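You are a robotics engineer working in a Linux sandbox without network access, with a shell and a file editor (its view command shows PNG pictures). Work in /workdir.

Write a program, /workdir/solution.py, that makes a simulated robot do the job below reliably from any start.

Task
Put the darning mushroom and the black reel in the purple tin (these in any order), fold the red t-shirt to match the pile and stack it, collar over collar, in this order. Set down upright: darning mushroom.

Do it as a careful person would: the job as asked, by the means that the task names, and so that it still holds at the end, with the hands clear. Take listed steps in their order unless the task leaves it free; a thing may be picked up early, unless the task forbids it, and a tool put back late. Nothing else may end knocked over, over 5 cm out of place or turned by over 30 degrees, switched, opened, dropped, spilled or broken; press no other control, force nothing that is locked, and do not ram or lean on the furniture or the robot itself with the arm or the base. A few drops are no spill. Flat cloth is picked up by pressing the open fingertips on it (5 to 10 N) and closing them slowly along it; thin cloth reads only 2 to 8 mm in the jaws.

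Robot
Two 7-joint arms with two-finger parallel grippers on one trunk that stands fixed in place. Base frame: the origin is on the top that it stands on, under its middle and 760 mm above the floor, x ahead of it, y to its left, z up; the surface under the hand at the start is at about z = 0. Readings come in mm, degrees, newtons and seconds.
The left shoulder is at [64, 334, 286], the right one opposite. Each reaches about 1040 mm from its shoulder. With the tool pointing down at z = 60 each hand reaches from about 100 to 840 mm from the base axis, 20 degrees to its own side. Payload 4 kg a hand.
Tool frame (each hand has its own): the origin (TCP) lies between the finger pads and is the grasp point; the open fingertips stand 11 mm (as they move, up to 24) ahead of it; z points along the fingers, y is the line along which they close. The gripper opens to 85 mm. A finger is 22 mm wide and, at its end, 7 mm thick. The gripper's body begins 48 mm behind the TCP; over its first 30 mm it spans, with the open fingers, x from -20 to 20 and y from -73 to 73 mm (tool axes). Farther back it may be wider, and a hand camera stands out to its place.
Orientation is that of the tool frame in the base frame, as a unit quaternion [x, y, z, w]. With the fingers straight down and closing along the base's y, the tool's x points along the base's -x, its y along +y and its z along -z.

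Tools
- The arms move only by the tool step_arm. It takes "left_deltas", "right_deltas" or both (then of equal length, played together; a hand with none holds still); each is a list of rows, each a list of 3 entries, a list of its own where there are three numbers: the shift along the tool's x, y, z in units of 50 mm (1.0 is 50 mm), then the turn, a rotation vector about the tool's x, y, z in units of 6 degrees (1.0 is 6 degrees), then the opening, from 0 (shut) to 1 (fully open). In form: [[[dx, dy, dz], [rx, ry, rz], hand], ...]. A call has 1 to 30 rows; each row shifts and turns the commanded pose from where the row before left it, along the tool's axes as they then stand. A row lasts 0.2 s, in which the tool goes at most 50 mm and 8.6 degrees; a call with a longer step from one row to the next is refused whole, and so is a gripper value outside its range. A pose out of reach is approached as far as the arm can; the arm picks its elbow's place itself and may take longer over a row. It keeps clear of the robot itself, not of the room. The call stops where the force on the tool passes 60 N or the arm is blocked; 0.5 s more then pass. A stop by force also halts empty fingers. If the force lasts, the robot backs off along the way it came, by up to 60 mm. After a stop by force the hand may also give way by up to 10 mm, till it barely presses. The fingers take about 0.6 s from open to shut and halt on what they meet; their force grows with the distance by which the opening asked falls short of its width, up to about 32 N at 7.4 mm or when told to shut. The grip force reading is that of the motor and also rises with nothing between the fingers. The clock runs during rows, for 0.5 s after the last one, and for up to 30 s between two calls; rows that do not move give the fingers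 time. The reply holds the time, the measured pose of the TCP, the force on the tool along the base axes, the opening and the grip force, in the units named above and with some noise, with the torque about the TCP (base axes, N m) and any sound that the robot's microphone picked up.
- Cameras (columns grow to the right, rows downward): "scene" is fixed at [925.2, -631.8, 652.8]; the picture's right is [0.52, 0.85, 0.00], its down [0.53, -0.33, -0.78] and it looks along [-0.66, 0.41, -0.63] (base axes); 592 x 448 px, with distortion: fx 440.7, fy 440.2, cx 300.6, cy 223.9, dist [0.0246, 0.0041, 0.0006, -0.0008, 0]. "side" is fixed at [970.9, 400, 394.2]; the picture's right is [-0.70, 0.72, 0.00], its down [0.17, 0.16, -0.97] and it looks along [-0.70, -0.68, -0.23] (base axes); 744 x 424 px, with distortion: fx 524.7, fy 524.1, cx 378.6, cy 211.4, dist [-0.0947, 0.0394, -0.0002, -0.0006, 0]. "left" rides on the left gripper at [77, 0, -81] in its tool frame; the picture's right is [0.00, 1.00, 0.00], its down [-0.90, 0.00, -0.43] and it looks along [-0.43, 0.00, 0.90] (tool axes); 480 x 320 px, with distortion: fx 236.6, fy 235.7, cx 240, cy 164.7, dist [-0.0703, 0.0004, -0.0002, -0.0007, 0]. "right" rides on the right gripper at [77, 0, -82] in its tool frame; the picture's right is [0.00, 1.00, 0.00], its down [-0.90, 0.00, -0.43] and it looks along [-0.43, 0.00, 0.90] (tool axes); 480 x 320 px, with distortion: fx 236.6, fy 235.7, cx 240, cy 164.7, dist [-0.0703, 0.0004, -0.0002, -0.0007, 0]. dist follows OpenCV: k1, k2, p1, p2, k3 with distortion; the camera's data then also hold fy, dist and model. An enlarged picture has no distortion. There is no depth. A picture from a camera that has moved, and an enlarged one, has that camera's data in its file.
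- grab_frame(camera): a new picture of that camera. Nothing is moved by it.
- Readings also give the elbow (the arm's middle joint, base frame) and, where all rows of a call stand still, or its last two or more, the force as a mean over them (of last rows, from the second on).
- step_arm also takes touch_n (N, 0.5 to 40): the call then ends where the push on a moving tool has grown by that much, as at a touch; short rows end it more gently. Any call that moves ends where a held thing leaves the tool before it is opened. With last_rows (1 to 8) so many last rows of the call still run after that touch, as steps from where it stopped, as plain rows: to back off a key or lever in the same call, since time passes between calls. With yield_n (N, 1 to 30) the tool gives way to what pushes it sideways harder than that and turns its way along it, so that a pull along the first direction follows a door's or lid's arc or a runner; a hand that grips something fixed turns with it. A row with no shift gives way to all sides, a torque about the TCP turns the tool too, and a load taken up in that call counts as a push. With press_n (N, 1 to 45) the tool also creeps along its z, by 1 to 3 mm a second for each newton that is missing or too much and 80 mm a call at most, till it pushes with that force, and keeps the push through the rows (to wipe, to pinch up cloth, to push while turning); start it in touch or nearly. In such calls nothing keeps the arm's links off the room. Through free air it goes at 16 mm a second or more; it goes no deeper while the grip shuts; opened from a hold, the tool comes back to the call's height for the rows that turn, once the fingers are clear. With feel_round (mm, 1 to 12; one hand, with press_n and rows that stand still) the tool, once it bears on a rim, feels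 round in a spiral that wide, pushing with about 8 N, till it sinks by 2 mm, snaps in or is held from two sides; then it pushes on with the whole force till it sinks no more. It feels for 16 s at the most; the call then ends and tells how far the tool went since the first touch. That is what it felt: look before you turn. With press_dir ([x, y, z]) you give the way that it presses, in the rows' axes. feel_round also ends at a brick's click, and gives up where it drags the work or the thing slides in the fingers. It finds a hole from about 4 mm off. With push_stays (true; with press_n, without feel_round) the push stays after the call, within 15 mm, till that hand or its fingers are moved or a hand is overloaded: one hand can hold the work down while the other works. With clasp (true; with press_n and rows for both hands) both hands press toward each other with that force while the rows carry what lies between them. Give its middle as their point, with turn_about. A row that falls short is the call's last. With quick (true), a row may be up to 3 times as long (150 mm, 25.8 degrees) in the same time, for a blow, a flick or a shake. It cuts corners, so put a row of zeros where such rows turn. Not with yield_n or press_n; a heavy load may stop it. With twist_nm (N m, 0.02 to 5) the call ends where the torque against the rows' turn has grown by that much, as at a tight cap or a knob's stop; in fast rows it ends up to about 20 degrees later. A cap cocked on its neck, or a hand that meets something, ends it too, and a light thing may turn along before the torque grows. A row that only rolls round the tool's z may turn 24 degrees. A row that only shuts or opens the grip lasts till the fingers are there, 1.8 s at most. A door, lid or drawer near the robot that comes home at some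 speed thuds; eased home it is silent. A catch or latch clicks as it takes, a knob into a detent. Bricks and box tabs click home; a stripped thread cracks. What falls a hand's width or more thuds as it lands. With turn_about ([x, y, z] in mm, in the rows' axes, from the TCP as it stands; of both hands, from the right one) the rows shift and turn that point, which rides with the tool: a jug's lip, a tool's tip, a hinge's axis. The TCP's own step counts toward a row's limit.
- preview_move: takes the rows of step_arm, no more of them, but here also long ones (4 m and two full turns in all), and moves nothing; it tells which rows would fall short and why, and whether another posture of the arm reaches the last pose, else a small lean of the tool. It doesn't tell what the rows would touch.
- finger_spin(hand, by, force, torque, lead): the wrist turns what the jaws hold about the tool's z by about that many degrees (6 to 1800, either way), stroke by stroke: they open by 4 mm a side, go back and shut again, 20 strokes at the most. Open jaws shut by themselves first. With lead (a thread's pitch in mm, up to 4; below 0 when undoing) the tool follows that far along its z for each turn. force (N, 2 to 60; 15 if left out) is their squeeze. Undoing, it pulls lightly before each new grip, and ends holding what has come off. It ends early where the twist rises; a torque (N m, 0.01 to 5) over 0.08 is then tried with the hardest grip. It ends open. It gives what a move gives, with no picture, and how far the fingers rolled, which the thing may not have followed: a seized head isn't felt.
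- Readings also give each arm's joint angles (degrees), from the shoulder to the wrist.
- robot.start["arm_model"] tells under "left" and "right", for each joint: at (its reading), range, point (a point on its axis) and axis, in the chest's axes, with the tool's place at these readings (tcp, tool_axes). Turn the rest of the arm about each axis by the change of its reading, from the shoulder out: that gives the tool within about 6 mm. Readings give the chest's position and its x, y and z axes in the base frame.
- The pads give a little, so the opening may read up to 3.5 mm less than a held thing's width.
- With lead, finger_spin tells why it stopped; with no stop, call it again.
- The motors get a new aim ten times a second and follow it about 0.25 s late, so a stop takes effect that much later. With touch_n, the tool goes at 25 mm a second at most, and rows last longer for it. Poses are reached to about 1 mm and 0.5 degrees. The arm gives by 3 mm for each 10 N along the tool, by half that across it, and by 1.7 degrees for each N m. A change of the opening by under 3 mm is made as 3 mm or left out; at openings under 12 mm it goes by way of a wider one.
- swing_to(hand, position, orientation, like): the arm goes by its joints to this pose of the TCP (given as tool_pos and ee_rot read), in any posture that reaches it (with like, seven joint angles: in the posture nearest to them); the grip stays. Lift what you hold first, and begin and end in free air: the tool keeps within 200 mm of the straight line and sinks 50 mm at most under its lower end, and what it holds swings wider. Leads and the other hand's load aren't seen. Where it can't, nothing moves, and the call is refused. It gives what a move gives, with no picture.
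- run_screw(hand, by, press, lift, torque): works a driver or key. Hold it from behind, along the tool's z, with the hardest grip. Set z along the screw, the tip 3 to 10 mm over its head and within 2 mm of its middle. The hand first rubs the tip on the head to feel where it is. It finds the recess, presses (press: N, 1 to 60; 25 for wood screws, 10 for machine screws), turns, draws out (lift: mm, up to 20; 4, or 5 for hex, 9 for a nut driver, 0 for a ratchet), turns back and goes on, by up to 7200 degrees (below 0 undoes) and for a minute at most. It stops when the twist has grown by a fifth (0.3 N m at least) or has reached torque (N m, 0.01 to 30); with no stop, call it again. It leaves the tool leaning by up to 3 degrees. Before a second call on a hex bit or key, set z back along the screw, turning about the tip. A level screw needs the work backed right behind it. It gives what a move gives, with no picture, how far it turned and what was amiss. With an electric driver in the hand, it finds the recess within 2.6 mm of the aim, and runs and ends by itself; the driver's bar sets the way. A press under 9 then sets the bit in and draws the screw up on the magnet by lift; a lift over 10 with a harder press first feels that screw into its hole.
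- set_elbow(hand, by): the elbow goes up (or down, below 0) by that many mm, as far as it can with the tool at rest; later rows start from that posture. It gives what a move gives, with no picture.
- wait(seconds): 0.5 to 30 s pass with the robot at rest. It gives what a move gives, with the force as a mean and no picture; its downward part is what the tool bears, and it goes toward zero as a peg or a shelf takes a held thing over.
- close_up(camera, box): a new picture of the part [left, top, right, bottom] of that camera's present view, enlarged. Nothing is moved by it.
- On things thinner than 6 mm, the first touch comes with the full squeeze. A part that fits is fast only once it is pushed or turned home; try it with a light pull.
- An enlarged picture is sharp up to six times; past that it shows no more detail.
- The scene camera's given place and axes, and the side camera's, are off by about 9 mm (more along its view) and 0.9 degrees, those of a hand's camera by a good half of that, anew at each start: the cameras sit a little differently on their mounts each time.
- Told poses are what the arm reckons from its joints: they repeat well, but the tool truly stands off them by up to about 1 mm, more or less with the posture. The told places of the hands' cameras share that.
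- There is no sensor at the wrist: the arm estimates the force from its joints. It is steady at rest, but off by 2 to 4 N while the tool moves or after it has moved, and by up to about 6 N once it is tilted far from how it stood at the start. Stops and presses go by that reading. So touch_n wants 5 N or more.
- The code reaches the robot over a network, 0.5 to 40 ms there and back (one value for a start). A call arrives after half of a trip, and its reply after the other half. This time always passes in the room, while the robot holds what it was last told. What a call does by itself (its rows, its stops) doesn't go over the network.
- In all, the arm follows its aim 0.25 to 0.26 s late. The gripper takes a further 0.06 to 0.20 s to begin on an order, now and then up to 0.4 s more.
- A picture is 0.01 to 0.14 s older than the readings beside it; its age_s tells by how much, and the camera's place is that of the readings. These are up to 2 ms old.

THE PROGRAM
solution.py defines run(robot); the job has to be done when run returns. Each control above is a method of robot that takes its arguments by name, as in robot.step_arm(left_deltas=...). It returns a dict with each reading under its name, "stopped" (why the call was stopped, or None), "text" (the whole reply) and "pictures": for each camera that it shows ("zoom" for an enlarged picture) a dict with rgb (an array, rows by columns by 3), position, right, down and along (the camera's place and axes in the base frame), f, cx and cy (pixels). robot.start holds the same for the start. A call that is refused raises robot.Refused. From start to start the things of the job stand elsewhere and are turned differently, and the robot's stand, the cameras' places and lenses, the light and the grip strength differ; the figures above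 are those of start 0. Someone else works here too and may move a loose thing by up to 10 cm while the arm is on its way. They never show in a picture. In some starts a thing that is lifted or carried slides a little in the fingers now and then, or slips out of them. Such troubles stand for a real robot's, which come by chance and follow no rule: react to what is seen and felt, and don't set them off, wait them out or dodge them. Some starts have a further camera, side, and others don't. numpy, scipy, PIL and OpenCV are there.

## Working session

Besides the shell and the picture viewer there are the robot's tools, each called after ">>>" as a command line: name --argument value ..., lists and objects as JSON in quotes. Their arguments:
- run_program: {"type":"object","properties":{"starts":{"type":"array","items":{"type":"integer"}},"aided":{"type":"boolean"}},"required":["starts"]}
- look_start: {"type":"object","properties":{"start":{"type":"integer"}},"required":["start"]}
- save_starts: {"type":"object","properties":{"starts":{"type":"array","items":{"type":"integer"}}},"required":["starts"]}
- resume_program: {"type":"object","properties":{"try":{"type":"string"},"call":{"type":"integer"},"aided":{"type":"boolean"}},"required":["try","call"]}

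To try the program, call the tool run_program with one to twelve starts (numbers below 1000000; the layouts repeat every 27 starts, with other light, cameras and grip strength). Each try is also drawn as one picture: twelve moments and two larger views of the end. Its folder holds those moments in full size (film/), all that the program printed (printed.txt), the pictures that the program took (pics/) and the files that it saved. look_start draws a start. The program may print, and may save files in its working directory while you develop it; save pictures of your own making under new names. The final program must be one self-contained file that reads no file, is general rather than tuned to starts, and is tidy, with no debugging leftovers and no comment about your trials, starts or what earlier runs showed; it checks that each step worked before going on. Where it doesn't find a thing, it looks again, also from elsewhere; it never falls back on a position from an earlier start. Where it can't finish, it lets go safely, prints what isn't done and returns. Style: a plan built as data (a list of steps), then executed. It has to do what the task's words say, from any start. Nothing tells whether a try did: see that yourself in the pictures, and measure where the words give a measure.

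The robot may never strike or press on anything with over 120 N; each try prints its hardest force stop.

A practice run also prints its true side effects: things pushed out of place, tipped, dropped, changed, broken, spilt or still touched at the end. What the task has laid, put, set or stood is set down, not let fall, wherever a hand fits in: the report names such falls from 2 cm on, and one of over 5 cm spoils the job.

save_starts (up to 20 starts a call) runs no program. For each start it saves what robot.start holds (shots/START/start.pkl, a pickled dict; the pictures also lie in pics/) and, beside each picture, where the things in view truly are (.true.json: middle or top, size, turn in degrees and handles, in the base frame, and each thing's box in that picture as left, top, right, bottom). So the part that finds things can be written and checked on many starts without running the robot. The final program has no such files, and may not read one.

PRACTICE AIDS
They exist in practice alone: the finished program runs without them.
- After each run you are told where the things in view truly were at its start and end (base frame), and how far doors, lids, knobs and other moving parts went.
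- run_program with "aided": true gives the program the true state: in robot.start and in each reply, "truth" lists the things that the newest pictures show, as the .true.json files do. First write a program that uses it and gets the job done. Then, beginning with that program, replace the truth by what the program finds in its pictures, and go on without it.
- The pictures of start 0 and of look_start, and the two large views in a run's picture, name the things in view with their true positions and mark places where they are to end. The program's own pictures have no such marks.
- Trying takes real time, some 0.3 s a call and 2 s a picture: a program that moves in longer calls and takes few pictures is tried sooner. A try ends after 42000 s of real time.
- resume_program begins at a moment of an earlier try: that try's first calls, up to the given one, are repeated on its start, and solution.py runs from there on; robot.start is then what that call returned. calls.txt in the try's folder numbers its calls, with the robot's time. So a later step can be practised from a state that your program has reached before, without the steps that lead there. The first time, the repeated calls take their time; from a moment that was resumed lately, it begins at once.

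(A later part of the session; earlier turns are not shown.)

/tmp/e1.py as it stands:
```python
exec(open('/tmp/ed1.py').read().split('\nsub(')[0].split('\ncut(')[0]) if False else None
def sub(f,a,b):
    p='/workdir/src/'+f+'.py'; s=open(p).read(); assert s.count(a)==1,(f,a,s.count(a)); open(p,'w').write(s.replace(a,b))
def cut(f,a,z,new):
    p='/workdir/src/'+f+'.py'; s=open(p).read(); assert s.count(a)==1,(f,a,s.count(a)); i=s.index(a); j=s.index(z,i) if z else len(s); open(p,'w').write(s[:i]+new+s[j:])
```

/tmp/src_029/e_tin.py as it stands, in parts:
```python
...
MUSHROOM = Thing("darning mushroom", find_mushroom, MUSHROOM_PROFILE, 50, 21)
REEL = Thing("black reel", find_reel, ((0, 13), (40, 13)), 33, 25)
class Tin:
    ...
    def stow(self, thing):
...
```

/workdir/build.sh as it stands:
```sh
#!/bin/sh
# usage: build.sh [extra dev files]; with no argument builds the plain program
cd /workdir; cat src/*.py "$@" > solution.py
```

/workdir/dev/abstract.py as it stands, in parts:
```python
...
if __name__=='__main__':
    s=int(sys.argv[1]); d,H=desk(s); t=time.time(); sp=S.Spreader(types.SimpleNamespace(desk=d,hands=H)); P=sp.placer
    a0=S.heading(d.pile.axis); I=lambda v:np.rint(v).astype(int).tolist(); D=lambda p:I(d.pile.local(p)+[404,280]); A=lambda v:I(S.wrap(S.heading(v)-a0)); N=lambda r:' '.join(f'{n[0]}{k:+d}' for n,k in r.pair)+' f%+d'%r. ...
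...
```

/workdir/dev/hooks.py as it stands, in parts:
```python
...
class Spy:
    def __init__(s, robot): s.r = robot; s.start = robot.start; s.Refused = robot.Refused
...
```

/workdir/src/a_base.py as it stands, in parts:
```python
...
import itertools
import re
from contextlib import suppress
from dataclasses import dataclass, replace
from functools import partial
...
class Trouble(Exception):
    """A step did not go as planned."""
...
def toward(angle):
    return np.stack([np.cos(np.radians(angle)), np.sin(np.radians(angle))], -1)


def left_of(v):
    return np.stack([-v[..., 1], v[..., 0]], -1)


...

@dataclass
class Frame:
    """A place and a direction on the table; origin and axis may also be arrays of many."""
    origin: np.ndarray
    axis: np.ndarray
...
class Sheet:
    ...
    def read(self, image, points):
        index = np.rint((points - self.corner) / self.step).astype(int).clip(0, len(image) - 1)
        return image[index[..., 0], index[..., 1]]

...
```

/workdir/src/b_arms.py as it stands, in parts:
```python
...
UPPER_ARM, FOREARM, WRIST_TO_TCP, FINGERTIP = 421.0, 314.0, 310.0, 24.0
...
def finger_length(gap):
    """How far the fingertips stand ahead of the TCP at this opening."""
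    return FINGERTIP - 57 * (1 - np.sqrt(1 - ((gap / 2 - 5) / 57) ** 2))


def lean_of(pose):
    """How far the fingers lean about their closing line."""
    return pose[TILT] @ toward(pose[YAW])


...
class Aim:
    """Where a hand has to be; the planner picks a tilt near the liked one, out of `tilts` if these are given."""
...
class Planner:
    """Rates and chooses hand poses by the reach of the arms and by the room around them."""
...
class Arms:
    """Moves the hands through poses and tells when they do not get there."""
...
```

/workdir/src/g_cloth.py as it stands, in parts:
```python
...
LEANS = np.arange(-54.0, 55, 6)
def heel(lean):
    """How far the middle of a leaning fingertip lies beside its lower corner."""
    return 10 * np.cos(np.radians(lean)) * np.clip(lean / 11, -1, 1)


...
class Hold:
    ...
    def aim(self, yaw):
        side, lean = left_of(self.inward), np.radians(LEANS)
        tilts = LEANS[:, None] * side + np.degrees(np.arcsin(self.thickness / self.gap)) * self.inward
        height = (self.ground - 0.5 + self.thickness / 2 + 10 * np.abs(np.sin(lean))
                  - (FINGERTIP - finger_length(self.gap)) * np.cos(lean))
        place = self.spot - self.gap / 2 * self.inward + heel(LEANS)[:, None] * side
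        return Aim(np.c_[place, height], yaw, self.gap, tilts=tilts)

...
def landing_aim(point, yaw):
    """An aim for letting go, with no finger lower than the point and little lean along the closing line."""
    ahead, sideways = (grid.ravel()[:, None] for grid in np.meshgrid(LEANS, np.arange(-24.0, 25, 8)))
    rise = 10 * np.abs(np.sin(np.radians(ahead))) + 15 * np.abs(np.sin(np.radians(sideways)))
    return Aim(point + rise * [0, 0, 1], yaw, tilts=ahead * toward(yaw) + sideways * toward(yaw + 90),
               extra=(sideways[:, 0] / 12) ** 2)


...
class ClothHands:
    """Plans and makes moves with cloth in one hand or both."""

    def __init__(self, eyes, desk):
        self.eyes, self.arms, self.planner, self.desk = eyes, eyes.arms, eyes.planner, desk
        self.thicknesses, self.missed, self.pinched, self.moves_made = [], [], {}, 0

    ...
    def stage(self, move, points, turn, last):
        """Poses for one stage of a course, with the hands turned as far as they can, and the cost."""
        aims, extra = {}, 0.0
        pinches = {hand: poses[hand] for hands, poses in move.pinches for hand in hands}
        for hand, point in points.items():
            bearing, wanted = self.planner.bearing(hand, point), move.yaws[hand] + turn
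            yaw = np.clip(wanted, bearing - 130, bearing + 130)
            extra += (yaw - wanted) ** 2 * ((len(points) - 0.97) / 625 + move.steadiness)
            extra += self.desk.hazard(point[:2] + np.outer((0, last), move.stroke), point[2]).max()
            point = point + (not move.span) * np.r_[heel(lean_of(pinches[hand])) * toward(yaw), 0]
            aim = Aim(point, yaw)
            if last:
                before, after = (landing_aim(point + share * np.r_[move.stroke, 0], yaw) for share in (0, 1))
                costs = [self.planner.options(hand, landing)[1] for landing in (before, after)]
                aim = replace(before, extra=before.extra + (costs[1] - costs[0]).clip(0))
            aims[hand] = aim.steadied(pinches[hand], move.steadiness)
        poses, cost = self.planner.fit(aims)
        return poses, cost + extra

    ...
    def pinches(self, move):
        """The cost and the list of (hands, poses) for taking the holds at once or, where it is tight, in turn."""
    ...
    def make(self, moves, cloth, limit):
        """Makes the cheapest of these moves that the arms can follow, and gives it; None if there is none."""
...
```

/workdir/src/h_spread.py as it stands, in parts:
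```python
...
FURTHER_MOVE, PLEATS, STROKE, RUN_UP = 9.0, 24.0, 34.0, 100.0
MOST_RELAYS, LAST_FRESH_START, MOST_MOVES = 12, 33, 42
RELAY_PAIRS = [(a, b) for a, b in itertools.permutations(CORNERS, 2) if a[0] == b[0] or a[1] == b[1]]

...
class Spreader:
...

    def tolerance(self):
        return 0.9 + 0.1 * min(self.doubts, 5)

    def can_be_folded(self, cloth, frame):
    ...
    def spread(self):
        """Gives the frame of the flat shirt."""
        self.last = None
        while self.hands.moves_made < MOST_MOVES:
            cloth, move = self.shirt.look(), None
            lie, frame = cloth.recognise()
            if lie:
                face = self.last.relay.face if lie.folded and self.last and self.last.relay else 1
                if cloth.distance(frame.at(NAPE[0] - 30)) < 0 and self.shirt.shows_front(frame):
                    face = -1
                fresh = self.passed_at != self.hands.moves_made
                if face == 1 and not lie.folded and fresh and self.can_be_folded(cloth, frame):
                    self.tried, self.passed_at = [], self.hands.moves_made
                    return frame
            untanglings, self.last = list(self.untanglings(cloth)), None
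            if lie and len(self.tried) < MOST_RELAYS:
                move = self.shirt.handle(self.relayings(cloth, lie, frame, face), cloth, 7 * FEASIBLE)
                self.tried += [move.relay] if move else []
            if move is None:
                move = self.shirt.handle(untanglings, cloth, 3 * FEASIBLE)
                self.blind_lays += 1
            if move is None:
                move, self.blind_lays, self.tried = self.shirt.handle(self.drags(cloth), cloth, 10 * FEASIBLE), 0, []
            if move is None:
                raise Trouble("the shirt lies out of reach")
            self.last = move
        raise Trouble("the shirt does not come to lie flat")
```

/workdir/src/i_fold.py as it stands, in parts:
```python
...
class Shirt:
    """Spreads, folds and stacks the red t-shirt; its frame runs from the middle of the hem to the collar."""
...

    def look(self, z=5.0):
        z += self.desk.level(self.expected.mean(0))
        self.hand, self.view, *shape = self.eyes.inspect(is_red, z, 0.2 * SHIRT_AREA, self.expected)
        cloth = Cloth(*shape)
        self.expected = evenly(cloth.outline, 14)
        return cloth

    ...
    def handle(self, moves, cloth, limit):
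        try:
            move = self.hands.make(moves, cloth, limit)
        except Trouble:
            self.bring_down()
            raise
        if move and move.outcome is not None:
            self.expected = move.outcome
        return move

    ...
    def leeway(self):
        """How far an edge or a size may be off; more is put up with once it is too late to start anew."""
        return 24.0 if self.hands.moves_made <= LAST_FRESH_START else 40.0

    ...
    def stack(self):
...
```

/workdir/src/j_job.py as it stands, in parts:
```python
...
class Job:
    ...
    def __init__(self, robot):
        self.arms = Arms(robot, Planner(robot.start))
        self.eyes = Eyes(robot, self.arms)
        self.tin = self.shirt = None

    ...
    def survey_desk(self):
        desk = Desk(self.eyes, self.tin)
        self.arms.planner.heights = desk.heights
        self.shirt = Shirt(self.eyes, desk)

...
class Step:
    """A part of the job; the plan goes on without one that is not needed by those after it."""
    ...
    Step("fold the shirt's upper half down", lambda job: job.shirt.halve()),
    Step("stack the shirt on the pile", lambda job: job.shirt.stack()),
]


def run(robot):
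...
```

View /workdir/view/a.png

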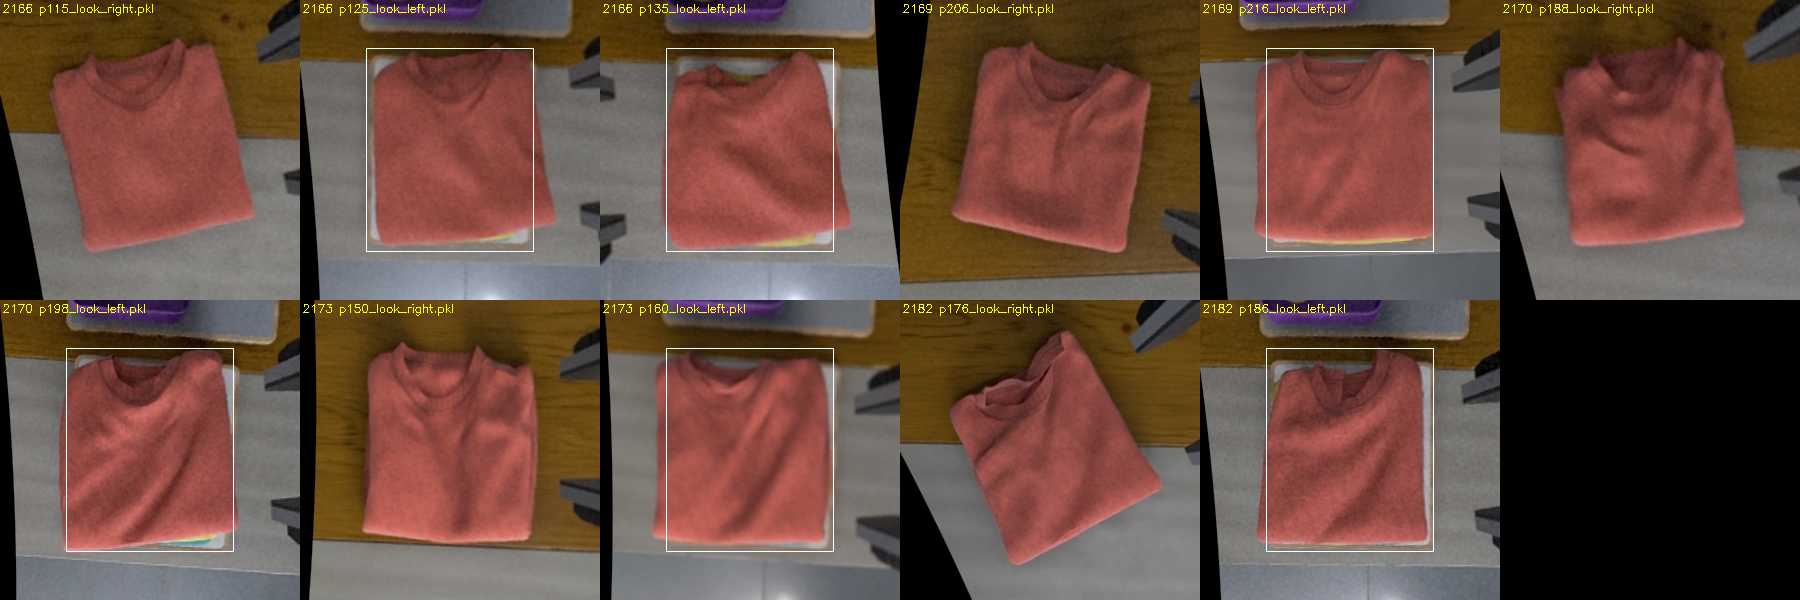

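```bash
cd /workdir && cat > /tmp/ed33.py <<'E'
exec(open('/tmp/e1.py').read())
sub('g_cloth','''            point = point + (not move.span) * np.r_[heel(lean_of(pinches[hand])) * toward(yaw), 0]
''','''            lean = 0.0 if move.span else lean_of(pinches[hand])
            point = point + np.r_[heel(lean) * toward(yaw), 0 if last else rise(lean)]
''')
sub('g_cloth','''

@dataclass
class Hold:''','''

def rise(lean):
    """How far the middle of a leaning fingertip lies above its lower corner."""
    return 10 * np.abs(np.sin(np.radians(lean)))


@dataclass
class Hold:''')
sub('g_cloth','''        side, lean = left_of(self.inward), np.radians(LEANS)
''','''        side = left_of(self.inward)
''')
sub('g_cloth','''self.thickness / 2 + 10 * np.abs(np.sin(lean))
                  - (FINGERTIP - finger_length(self.gap)) * np.cos(lean))''','''self.thickness / 2 + rise(LEANS)
                  - (FINGERTIP - finger_length(self.gap)) * np.cos(np.radians(LEANS)))''')
sub('g_cloth','''    rise = 10 * np.abs(np.sin(np.radians(ahead))) + 15 * np.abs(np.sin(np.radians(sideways)))
    return Aim(point + rise * [0, 0, 1], yaw, tilts=ahead * toward(yaw) + sideways * toward(yaw + 90),
               extra=(sideways[:, 0] / 12) ** 2)''','''    return Aim(point + (rise(ahead) + 1.5 * rise(sideways)) * [0, 0, 1], yaw,
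               tilts=ahead * toward(yaw) + sideways * toward(yaw + 90), extra=(sideways[:, 0] / 12) ** 2)''')
# ---- real time
sub('a_base','import re\n','import re\nimport time\n')
sub('h_spread','MOST_RELAYS, LAST_FRESH_START, MOST_MOVES = 12, 33, 42\n','''MOST_RELAYS = 12

# The real time that the job may take, and about how much of it one move with the cloth takes, in seconds.
TIME_ALLOWED, MOVE_TIME = 40500.0, 950.0
''')
sub('h_spread','''    def tolerance(self):
        return 0.9 + 0.1 * min(self.doubts, 5)
''','''    def tolerance(self):
        return 0.9 + 0.1 * min(self.doubts, 5) + 0.8 * (self.shirt.moves_left() < 8)
''')
sub('h_spread','while self.hands.moves_made < MOST_MOVES:','while self.shirt.moves_left() > 3:')
sub('i_fold','''    def __init__(self, eyes, desk):
        self.eyes, self.desk, self.hands = eyes, desk, ClothHands(eyes, desk)
''','''    def __init__(self, eyes, desk, deadline):
        self.eyes, self.desk, self.hands, self.deadline = eyes, desk, ClothHands(eyes, desk), deadline
''')
sub('i_fold','''    def look(self, z=5.0):''','''    def moves_left(self):
        return (self.deadline - time.time()) / MOVE_TIME

    def look(self, z=5.0):''')
sub('i_fold','''        try:
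            move = self.hands.make(''','''        if self.moves_left() < 1:
            raise Trouble("the time is up")
        try:
            move = self.hands.make(''')
sub('i_fold','24.0 if self.hands.moves_made <= LAST_FRESH_START else 40.0','24.0 if self.moves_left() > 9 else 40.0')
sub('j_job','''        self.arms = Arms(robot, Planner(robot.start))
''','''        self.deadline = time.time() + TIME_ALLOWED
        self.arms = Arms(robot, Planner(robot.start))
''')
sub('j_job','Shirt(self.eyes, desk)','Shirt(self.eyes, desk, self.deadline)')
sub('j_job','''    Step("stack the shirt on the pile", lambda job: job.shirt.stack()),
''','''    Step("stack the shirt on the pile", lambda job: job.shirt.stack()),
    Step("see that the darning mushroom still stands in the tin", lambda job: job.tin.stow(MUSHROOM), 2, False),
    Step("see that the black reel still stands in the tin", lambda job: job.tin.stow(REEL), 2, False),
''')
E
python3 /tmp/ed33.py; awk 'length>120' src/*.py; grep -n "moves_made\|LAST_FRESH\|MOST_MOVES" src/*.py dev/*.py | grep -v "^dev/old"; cat dev/e6.py; sed -i 's/hands=H))/hands=H,moves_left=lambda:30))/' dev/abstract.py; ./build.sh dev/hooks.py dev/e6.py; tail -25 dev/mock.py
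```

```text
src/g_cloth.py:148:        self.thicknesses, self.missed, self.pinched, self.moves_made = [], [], {}, 0
src/g_cloth.py:359:        self.moves_made += 1
src/h_spread.py:281:                fresh = self.passed_at != self.hands.moves_made
src/h_spread.py:283:                    self.tried, self.passed_at = [], self.hands.moves_made

PILE_RIM = -10.0
_g = Arms.gap
Arms.gap = lambda s, h: 7.0 if 0.5 < _g(s, h) < 5 else _g(s, h)
def experiment(robot):
    job = Job(robot)
    job.eyes.calibrate(); job.find_tin(); job.survey_desk()
    job.shirt.desk.pile_size = np.array([223., 186.]); sh = job.shirt; P = sh.spreader.placer
    r = min((r for r in P.relays if r.finishes), key=lambda r: P.rankings[r, True][0][0]); fr = r.result(P.rankings[r, True][0][1])
    m = robot.r; c = [v for v in vars(m).values() if hasattr(v, "uv")][0]
    def put(uv): c.X = np.c_[fr.at(uv[:, :1], uv[:, 1:]), np.zeros(len(uv))]
    put(c.uv.copy()); sh.expected = corners_of(Frame(fr.at(220), fr.axis), 440, 490)
    def strip():
        uv = c.uv.copy(); uv[:, 1] = np.where(np.abs(uv[:, 1]) > 94, np.sign(uv[:, 1]) * 188 - uv[:, 1], uv[:, 1]); put(uv)
    for f in (sh.spread, lambda: sh.fold_side(1), strip, lambda: sh.fold_side(-1), sh.halve, sh.stack):
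        try: f()
        except Trouble as e: print(e); job.let_go()
_run = experiment
        B=lambda x,y:s.D[0]@[x,y]+s.D[1]; a0=45*(s.lay=='B')
        box(B(431,-560),(260,240),a0,0,25,(40,70,130)); box(B(-190,-120),(220,500),a0,0,40,(60,110,100))
        for n,col in(('small work board',(70,70,70)),('white pile board',(150,150,150)),('folded yellow t-shirt',(145,125,52)),('purple tin',(50,26,76))):
            t=s.T[n]; box(np.array(t['centre']),t['size'],t['yaw'],*t['foot_top_z'],col)
        t=s.T['folded yellow t-shirt']; c=np.array(t['centre'][:2])+R2(t['yaw'])@[0,70]; box(c,(90,8),t['yaw'],51,51,(120,104,44))
        for b in((60,330),(60,-330),(0,0)): cyl(np.array(b),46,46,0,135,(120,120,120))
        o=s.obj['darning mushroom']; cyl(o,27,10,o[2]+3,o[2]+15,(125,99,70)); cyl(o,9,9,o[2],o[2]+64,(125,99,70)); o=s.obj['black reel']; cyl(o,12,12,o[2],o[2]+40,(28,28,28)); [cyl(o,r,r,o[2]+40,o[2]+40,(c,c,c)) for r,c in((12.7,150),(10.4,40),(5.5,150),(3,25))]
        X=s.cloth.X+[0,0,4]; uv,z=proj(p,X); ok=(z>30)&(np.abs(proj({**p,'dist':None},X)[0]-[W/2,H/2]).max(1)<W*.9)&(X[:,2]>-5)
        for t in s.cloth.T[ok[s.cloth.T].all(1)]:
            a=np.cross(X[t[1]]-X[t[0]],X[t[2]]-X[t[0]])[2]>0
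            cv2.fillConvexPoly(im,(uv[t]*16).astype('i4'),(140,62,54) if a else (115,50,44),shift=4)
        return {**p,'rgb':(im/s.gains[p['cam']]).astype('u1')}
    def truth(s):
        C=s.cloth.X[s.cloth.idx].round().tolist()
        return [dict(name='red t-shirt',own_corners=C[:4],neck=C[4],lies_open=0,top_z=0)]+[dict(name=n,centre=list(o.round()),tilt=0) for n,o in s.obj.items()]
    def grab_frame(s,camera): return dict(pictures={camera:s.render(s.cam(camera))},truth=s.truth())
    def close_up(s,camera,box):
        p=s.cam(camera); H,W=p['rgb'].shape[:2]; assert 0<=box[0]<box[2]<=W and 0<=box[1]<box[3]<=H; k=W/(box[2]-box[0])
        p.update(f=p['f']*k,cx=(p['cx']-box[0])*k,cy=(p['cy']-box[1])*k); p.pop('dist'); p.pop('fy')
        return dict(pictures={'zoom':s.render(p)},truth=s.truth())
if __name__=='__main__':
    i=int(sys.argv[1]); d=f'/workdir/mock/m_start{i}'; os.system(f'rm -rf {d}'); os.makedirs(d); os.chdir(d)
    import types; mod=types.ModuleType('sol'); sys.modules['sol']=mod; mod.MOCK=True
    exec(compile(open('/workdir/solution.py').read(),'/workdir/solution.py','exec'),mod.__dict__)
    m=Mock(i,eval(sys.argv[2]) if len(sys.argv)>2 else 'heap'); mod.MOCK_COLLAR=m.D[0]@[-1,0]; t=time.time(); mod.run(m); print('sim',round(m.t),'calls',m.calls,'wall',round(time.time()-t),m.worst)
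```

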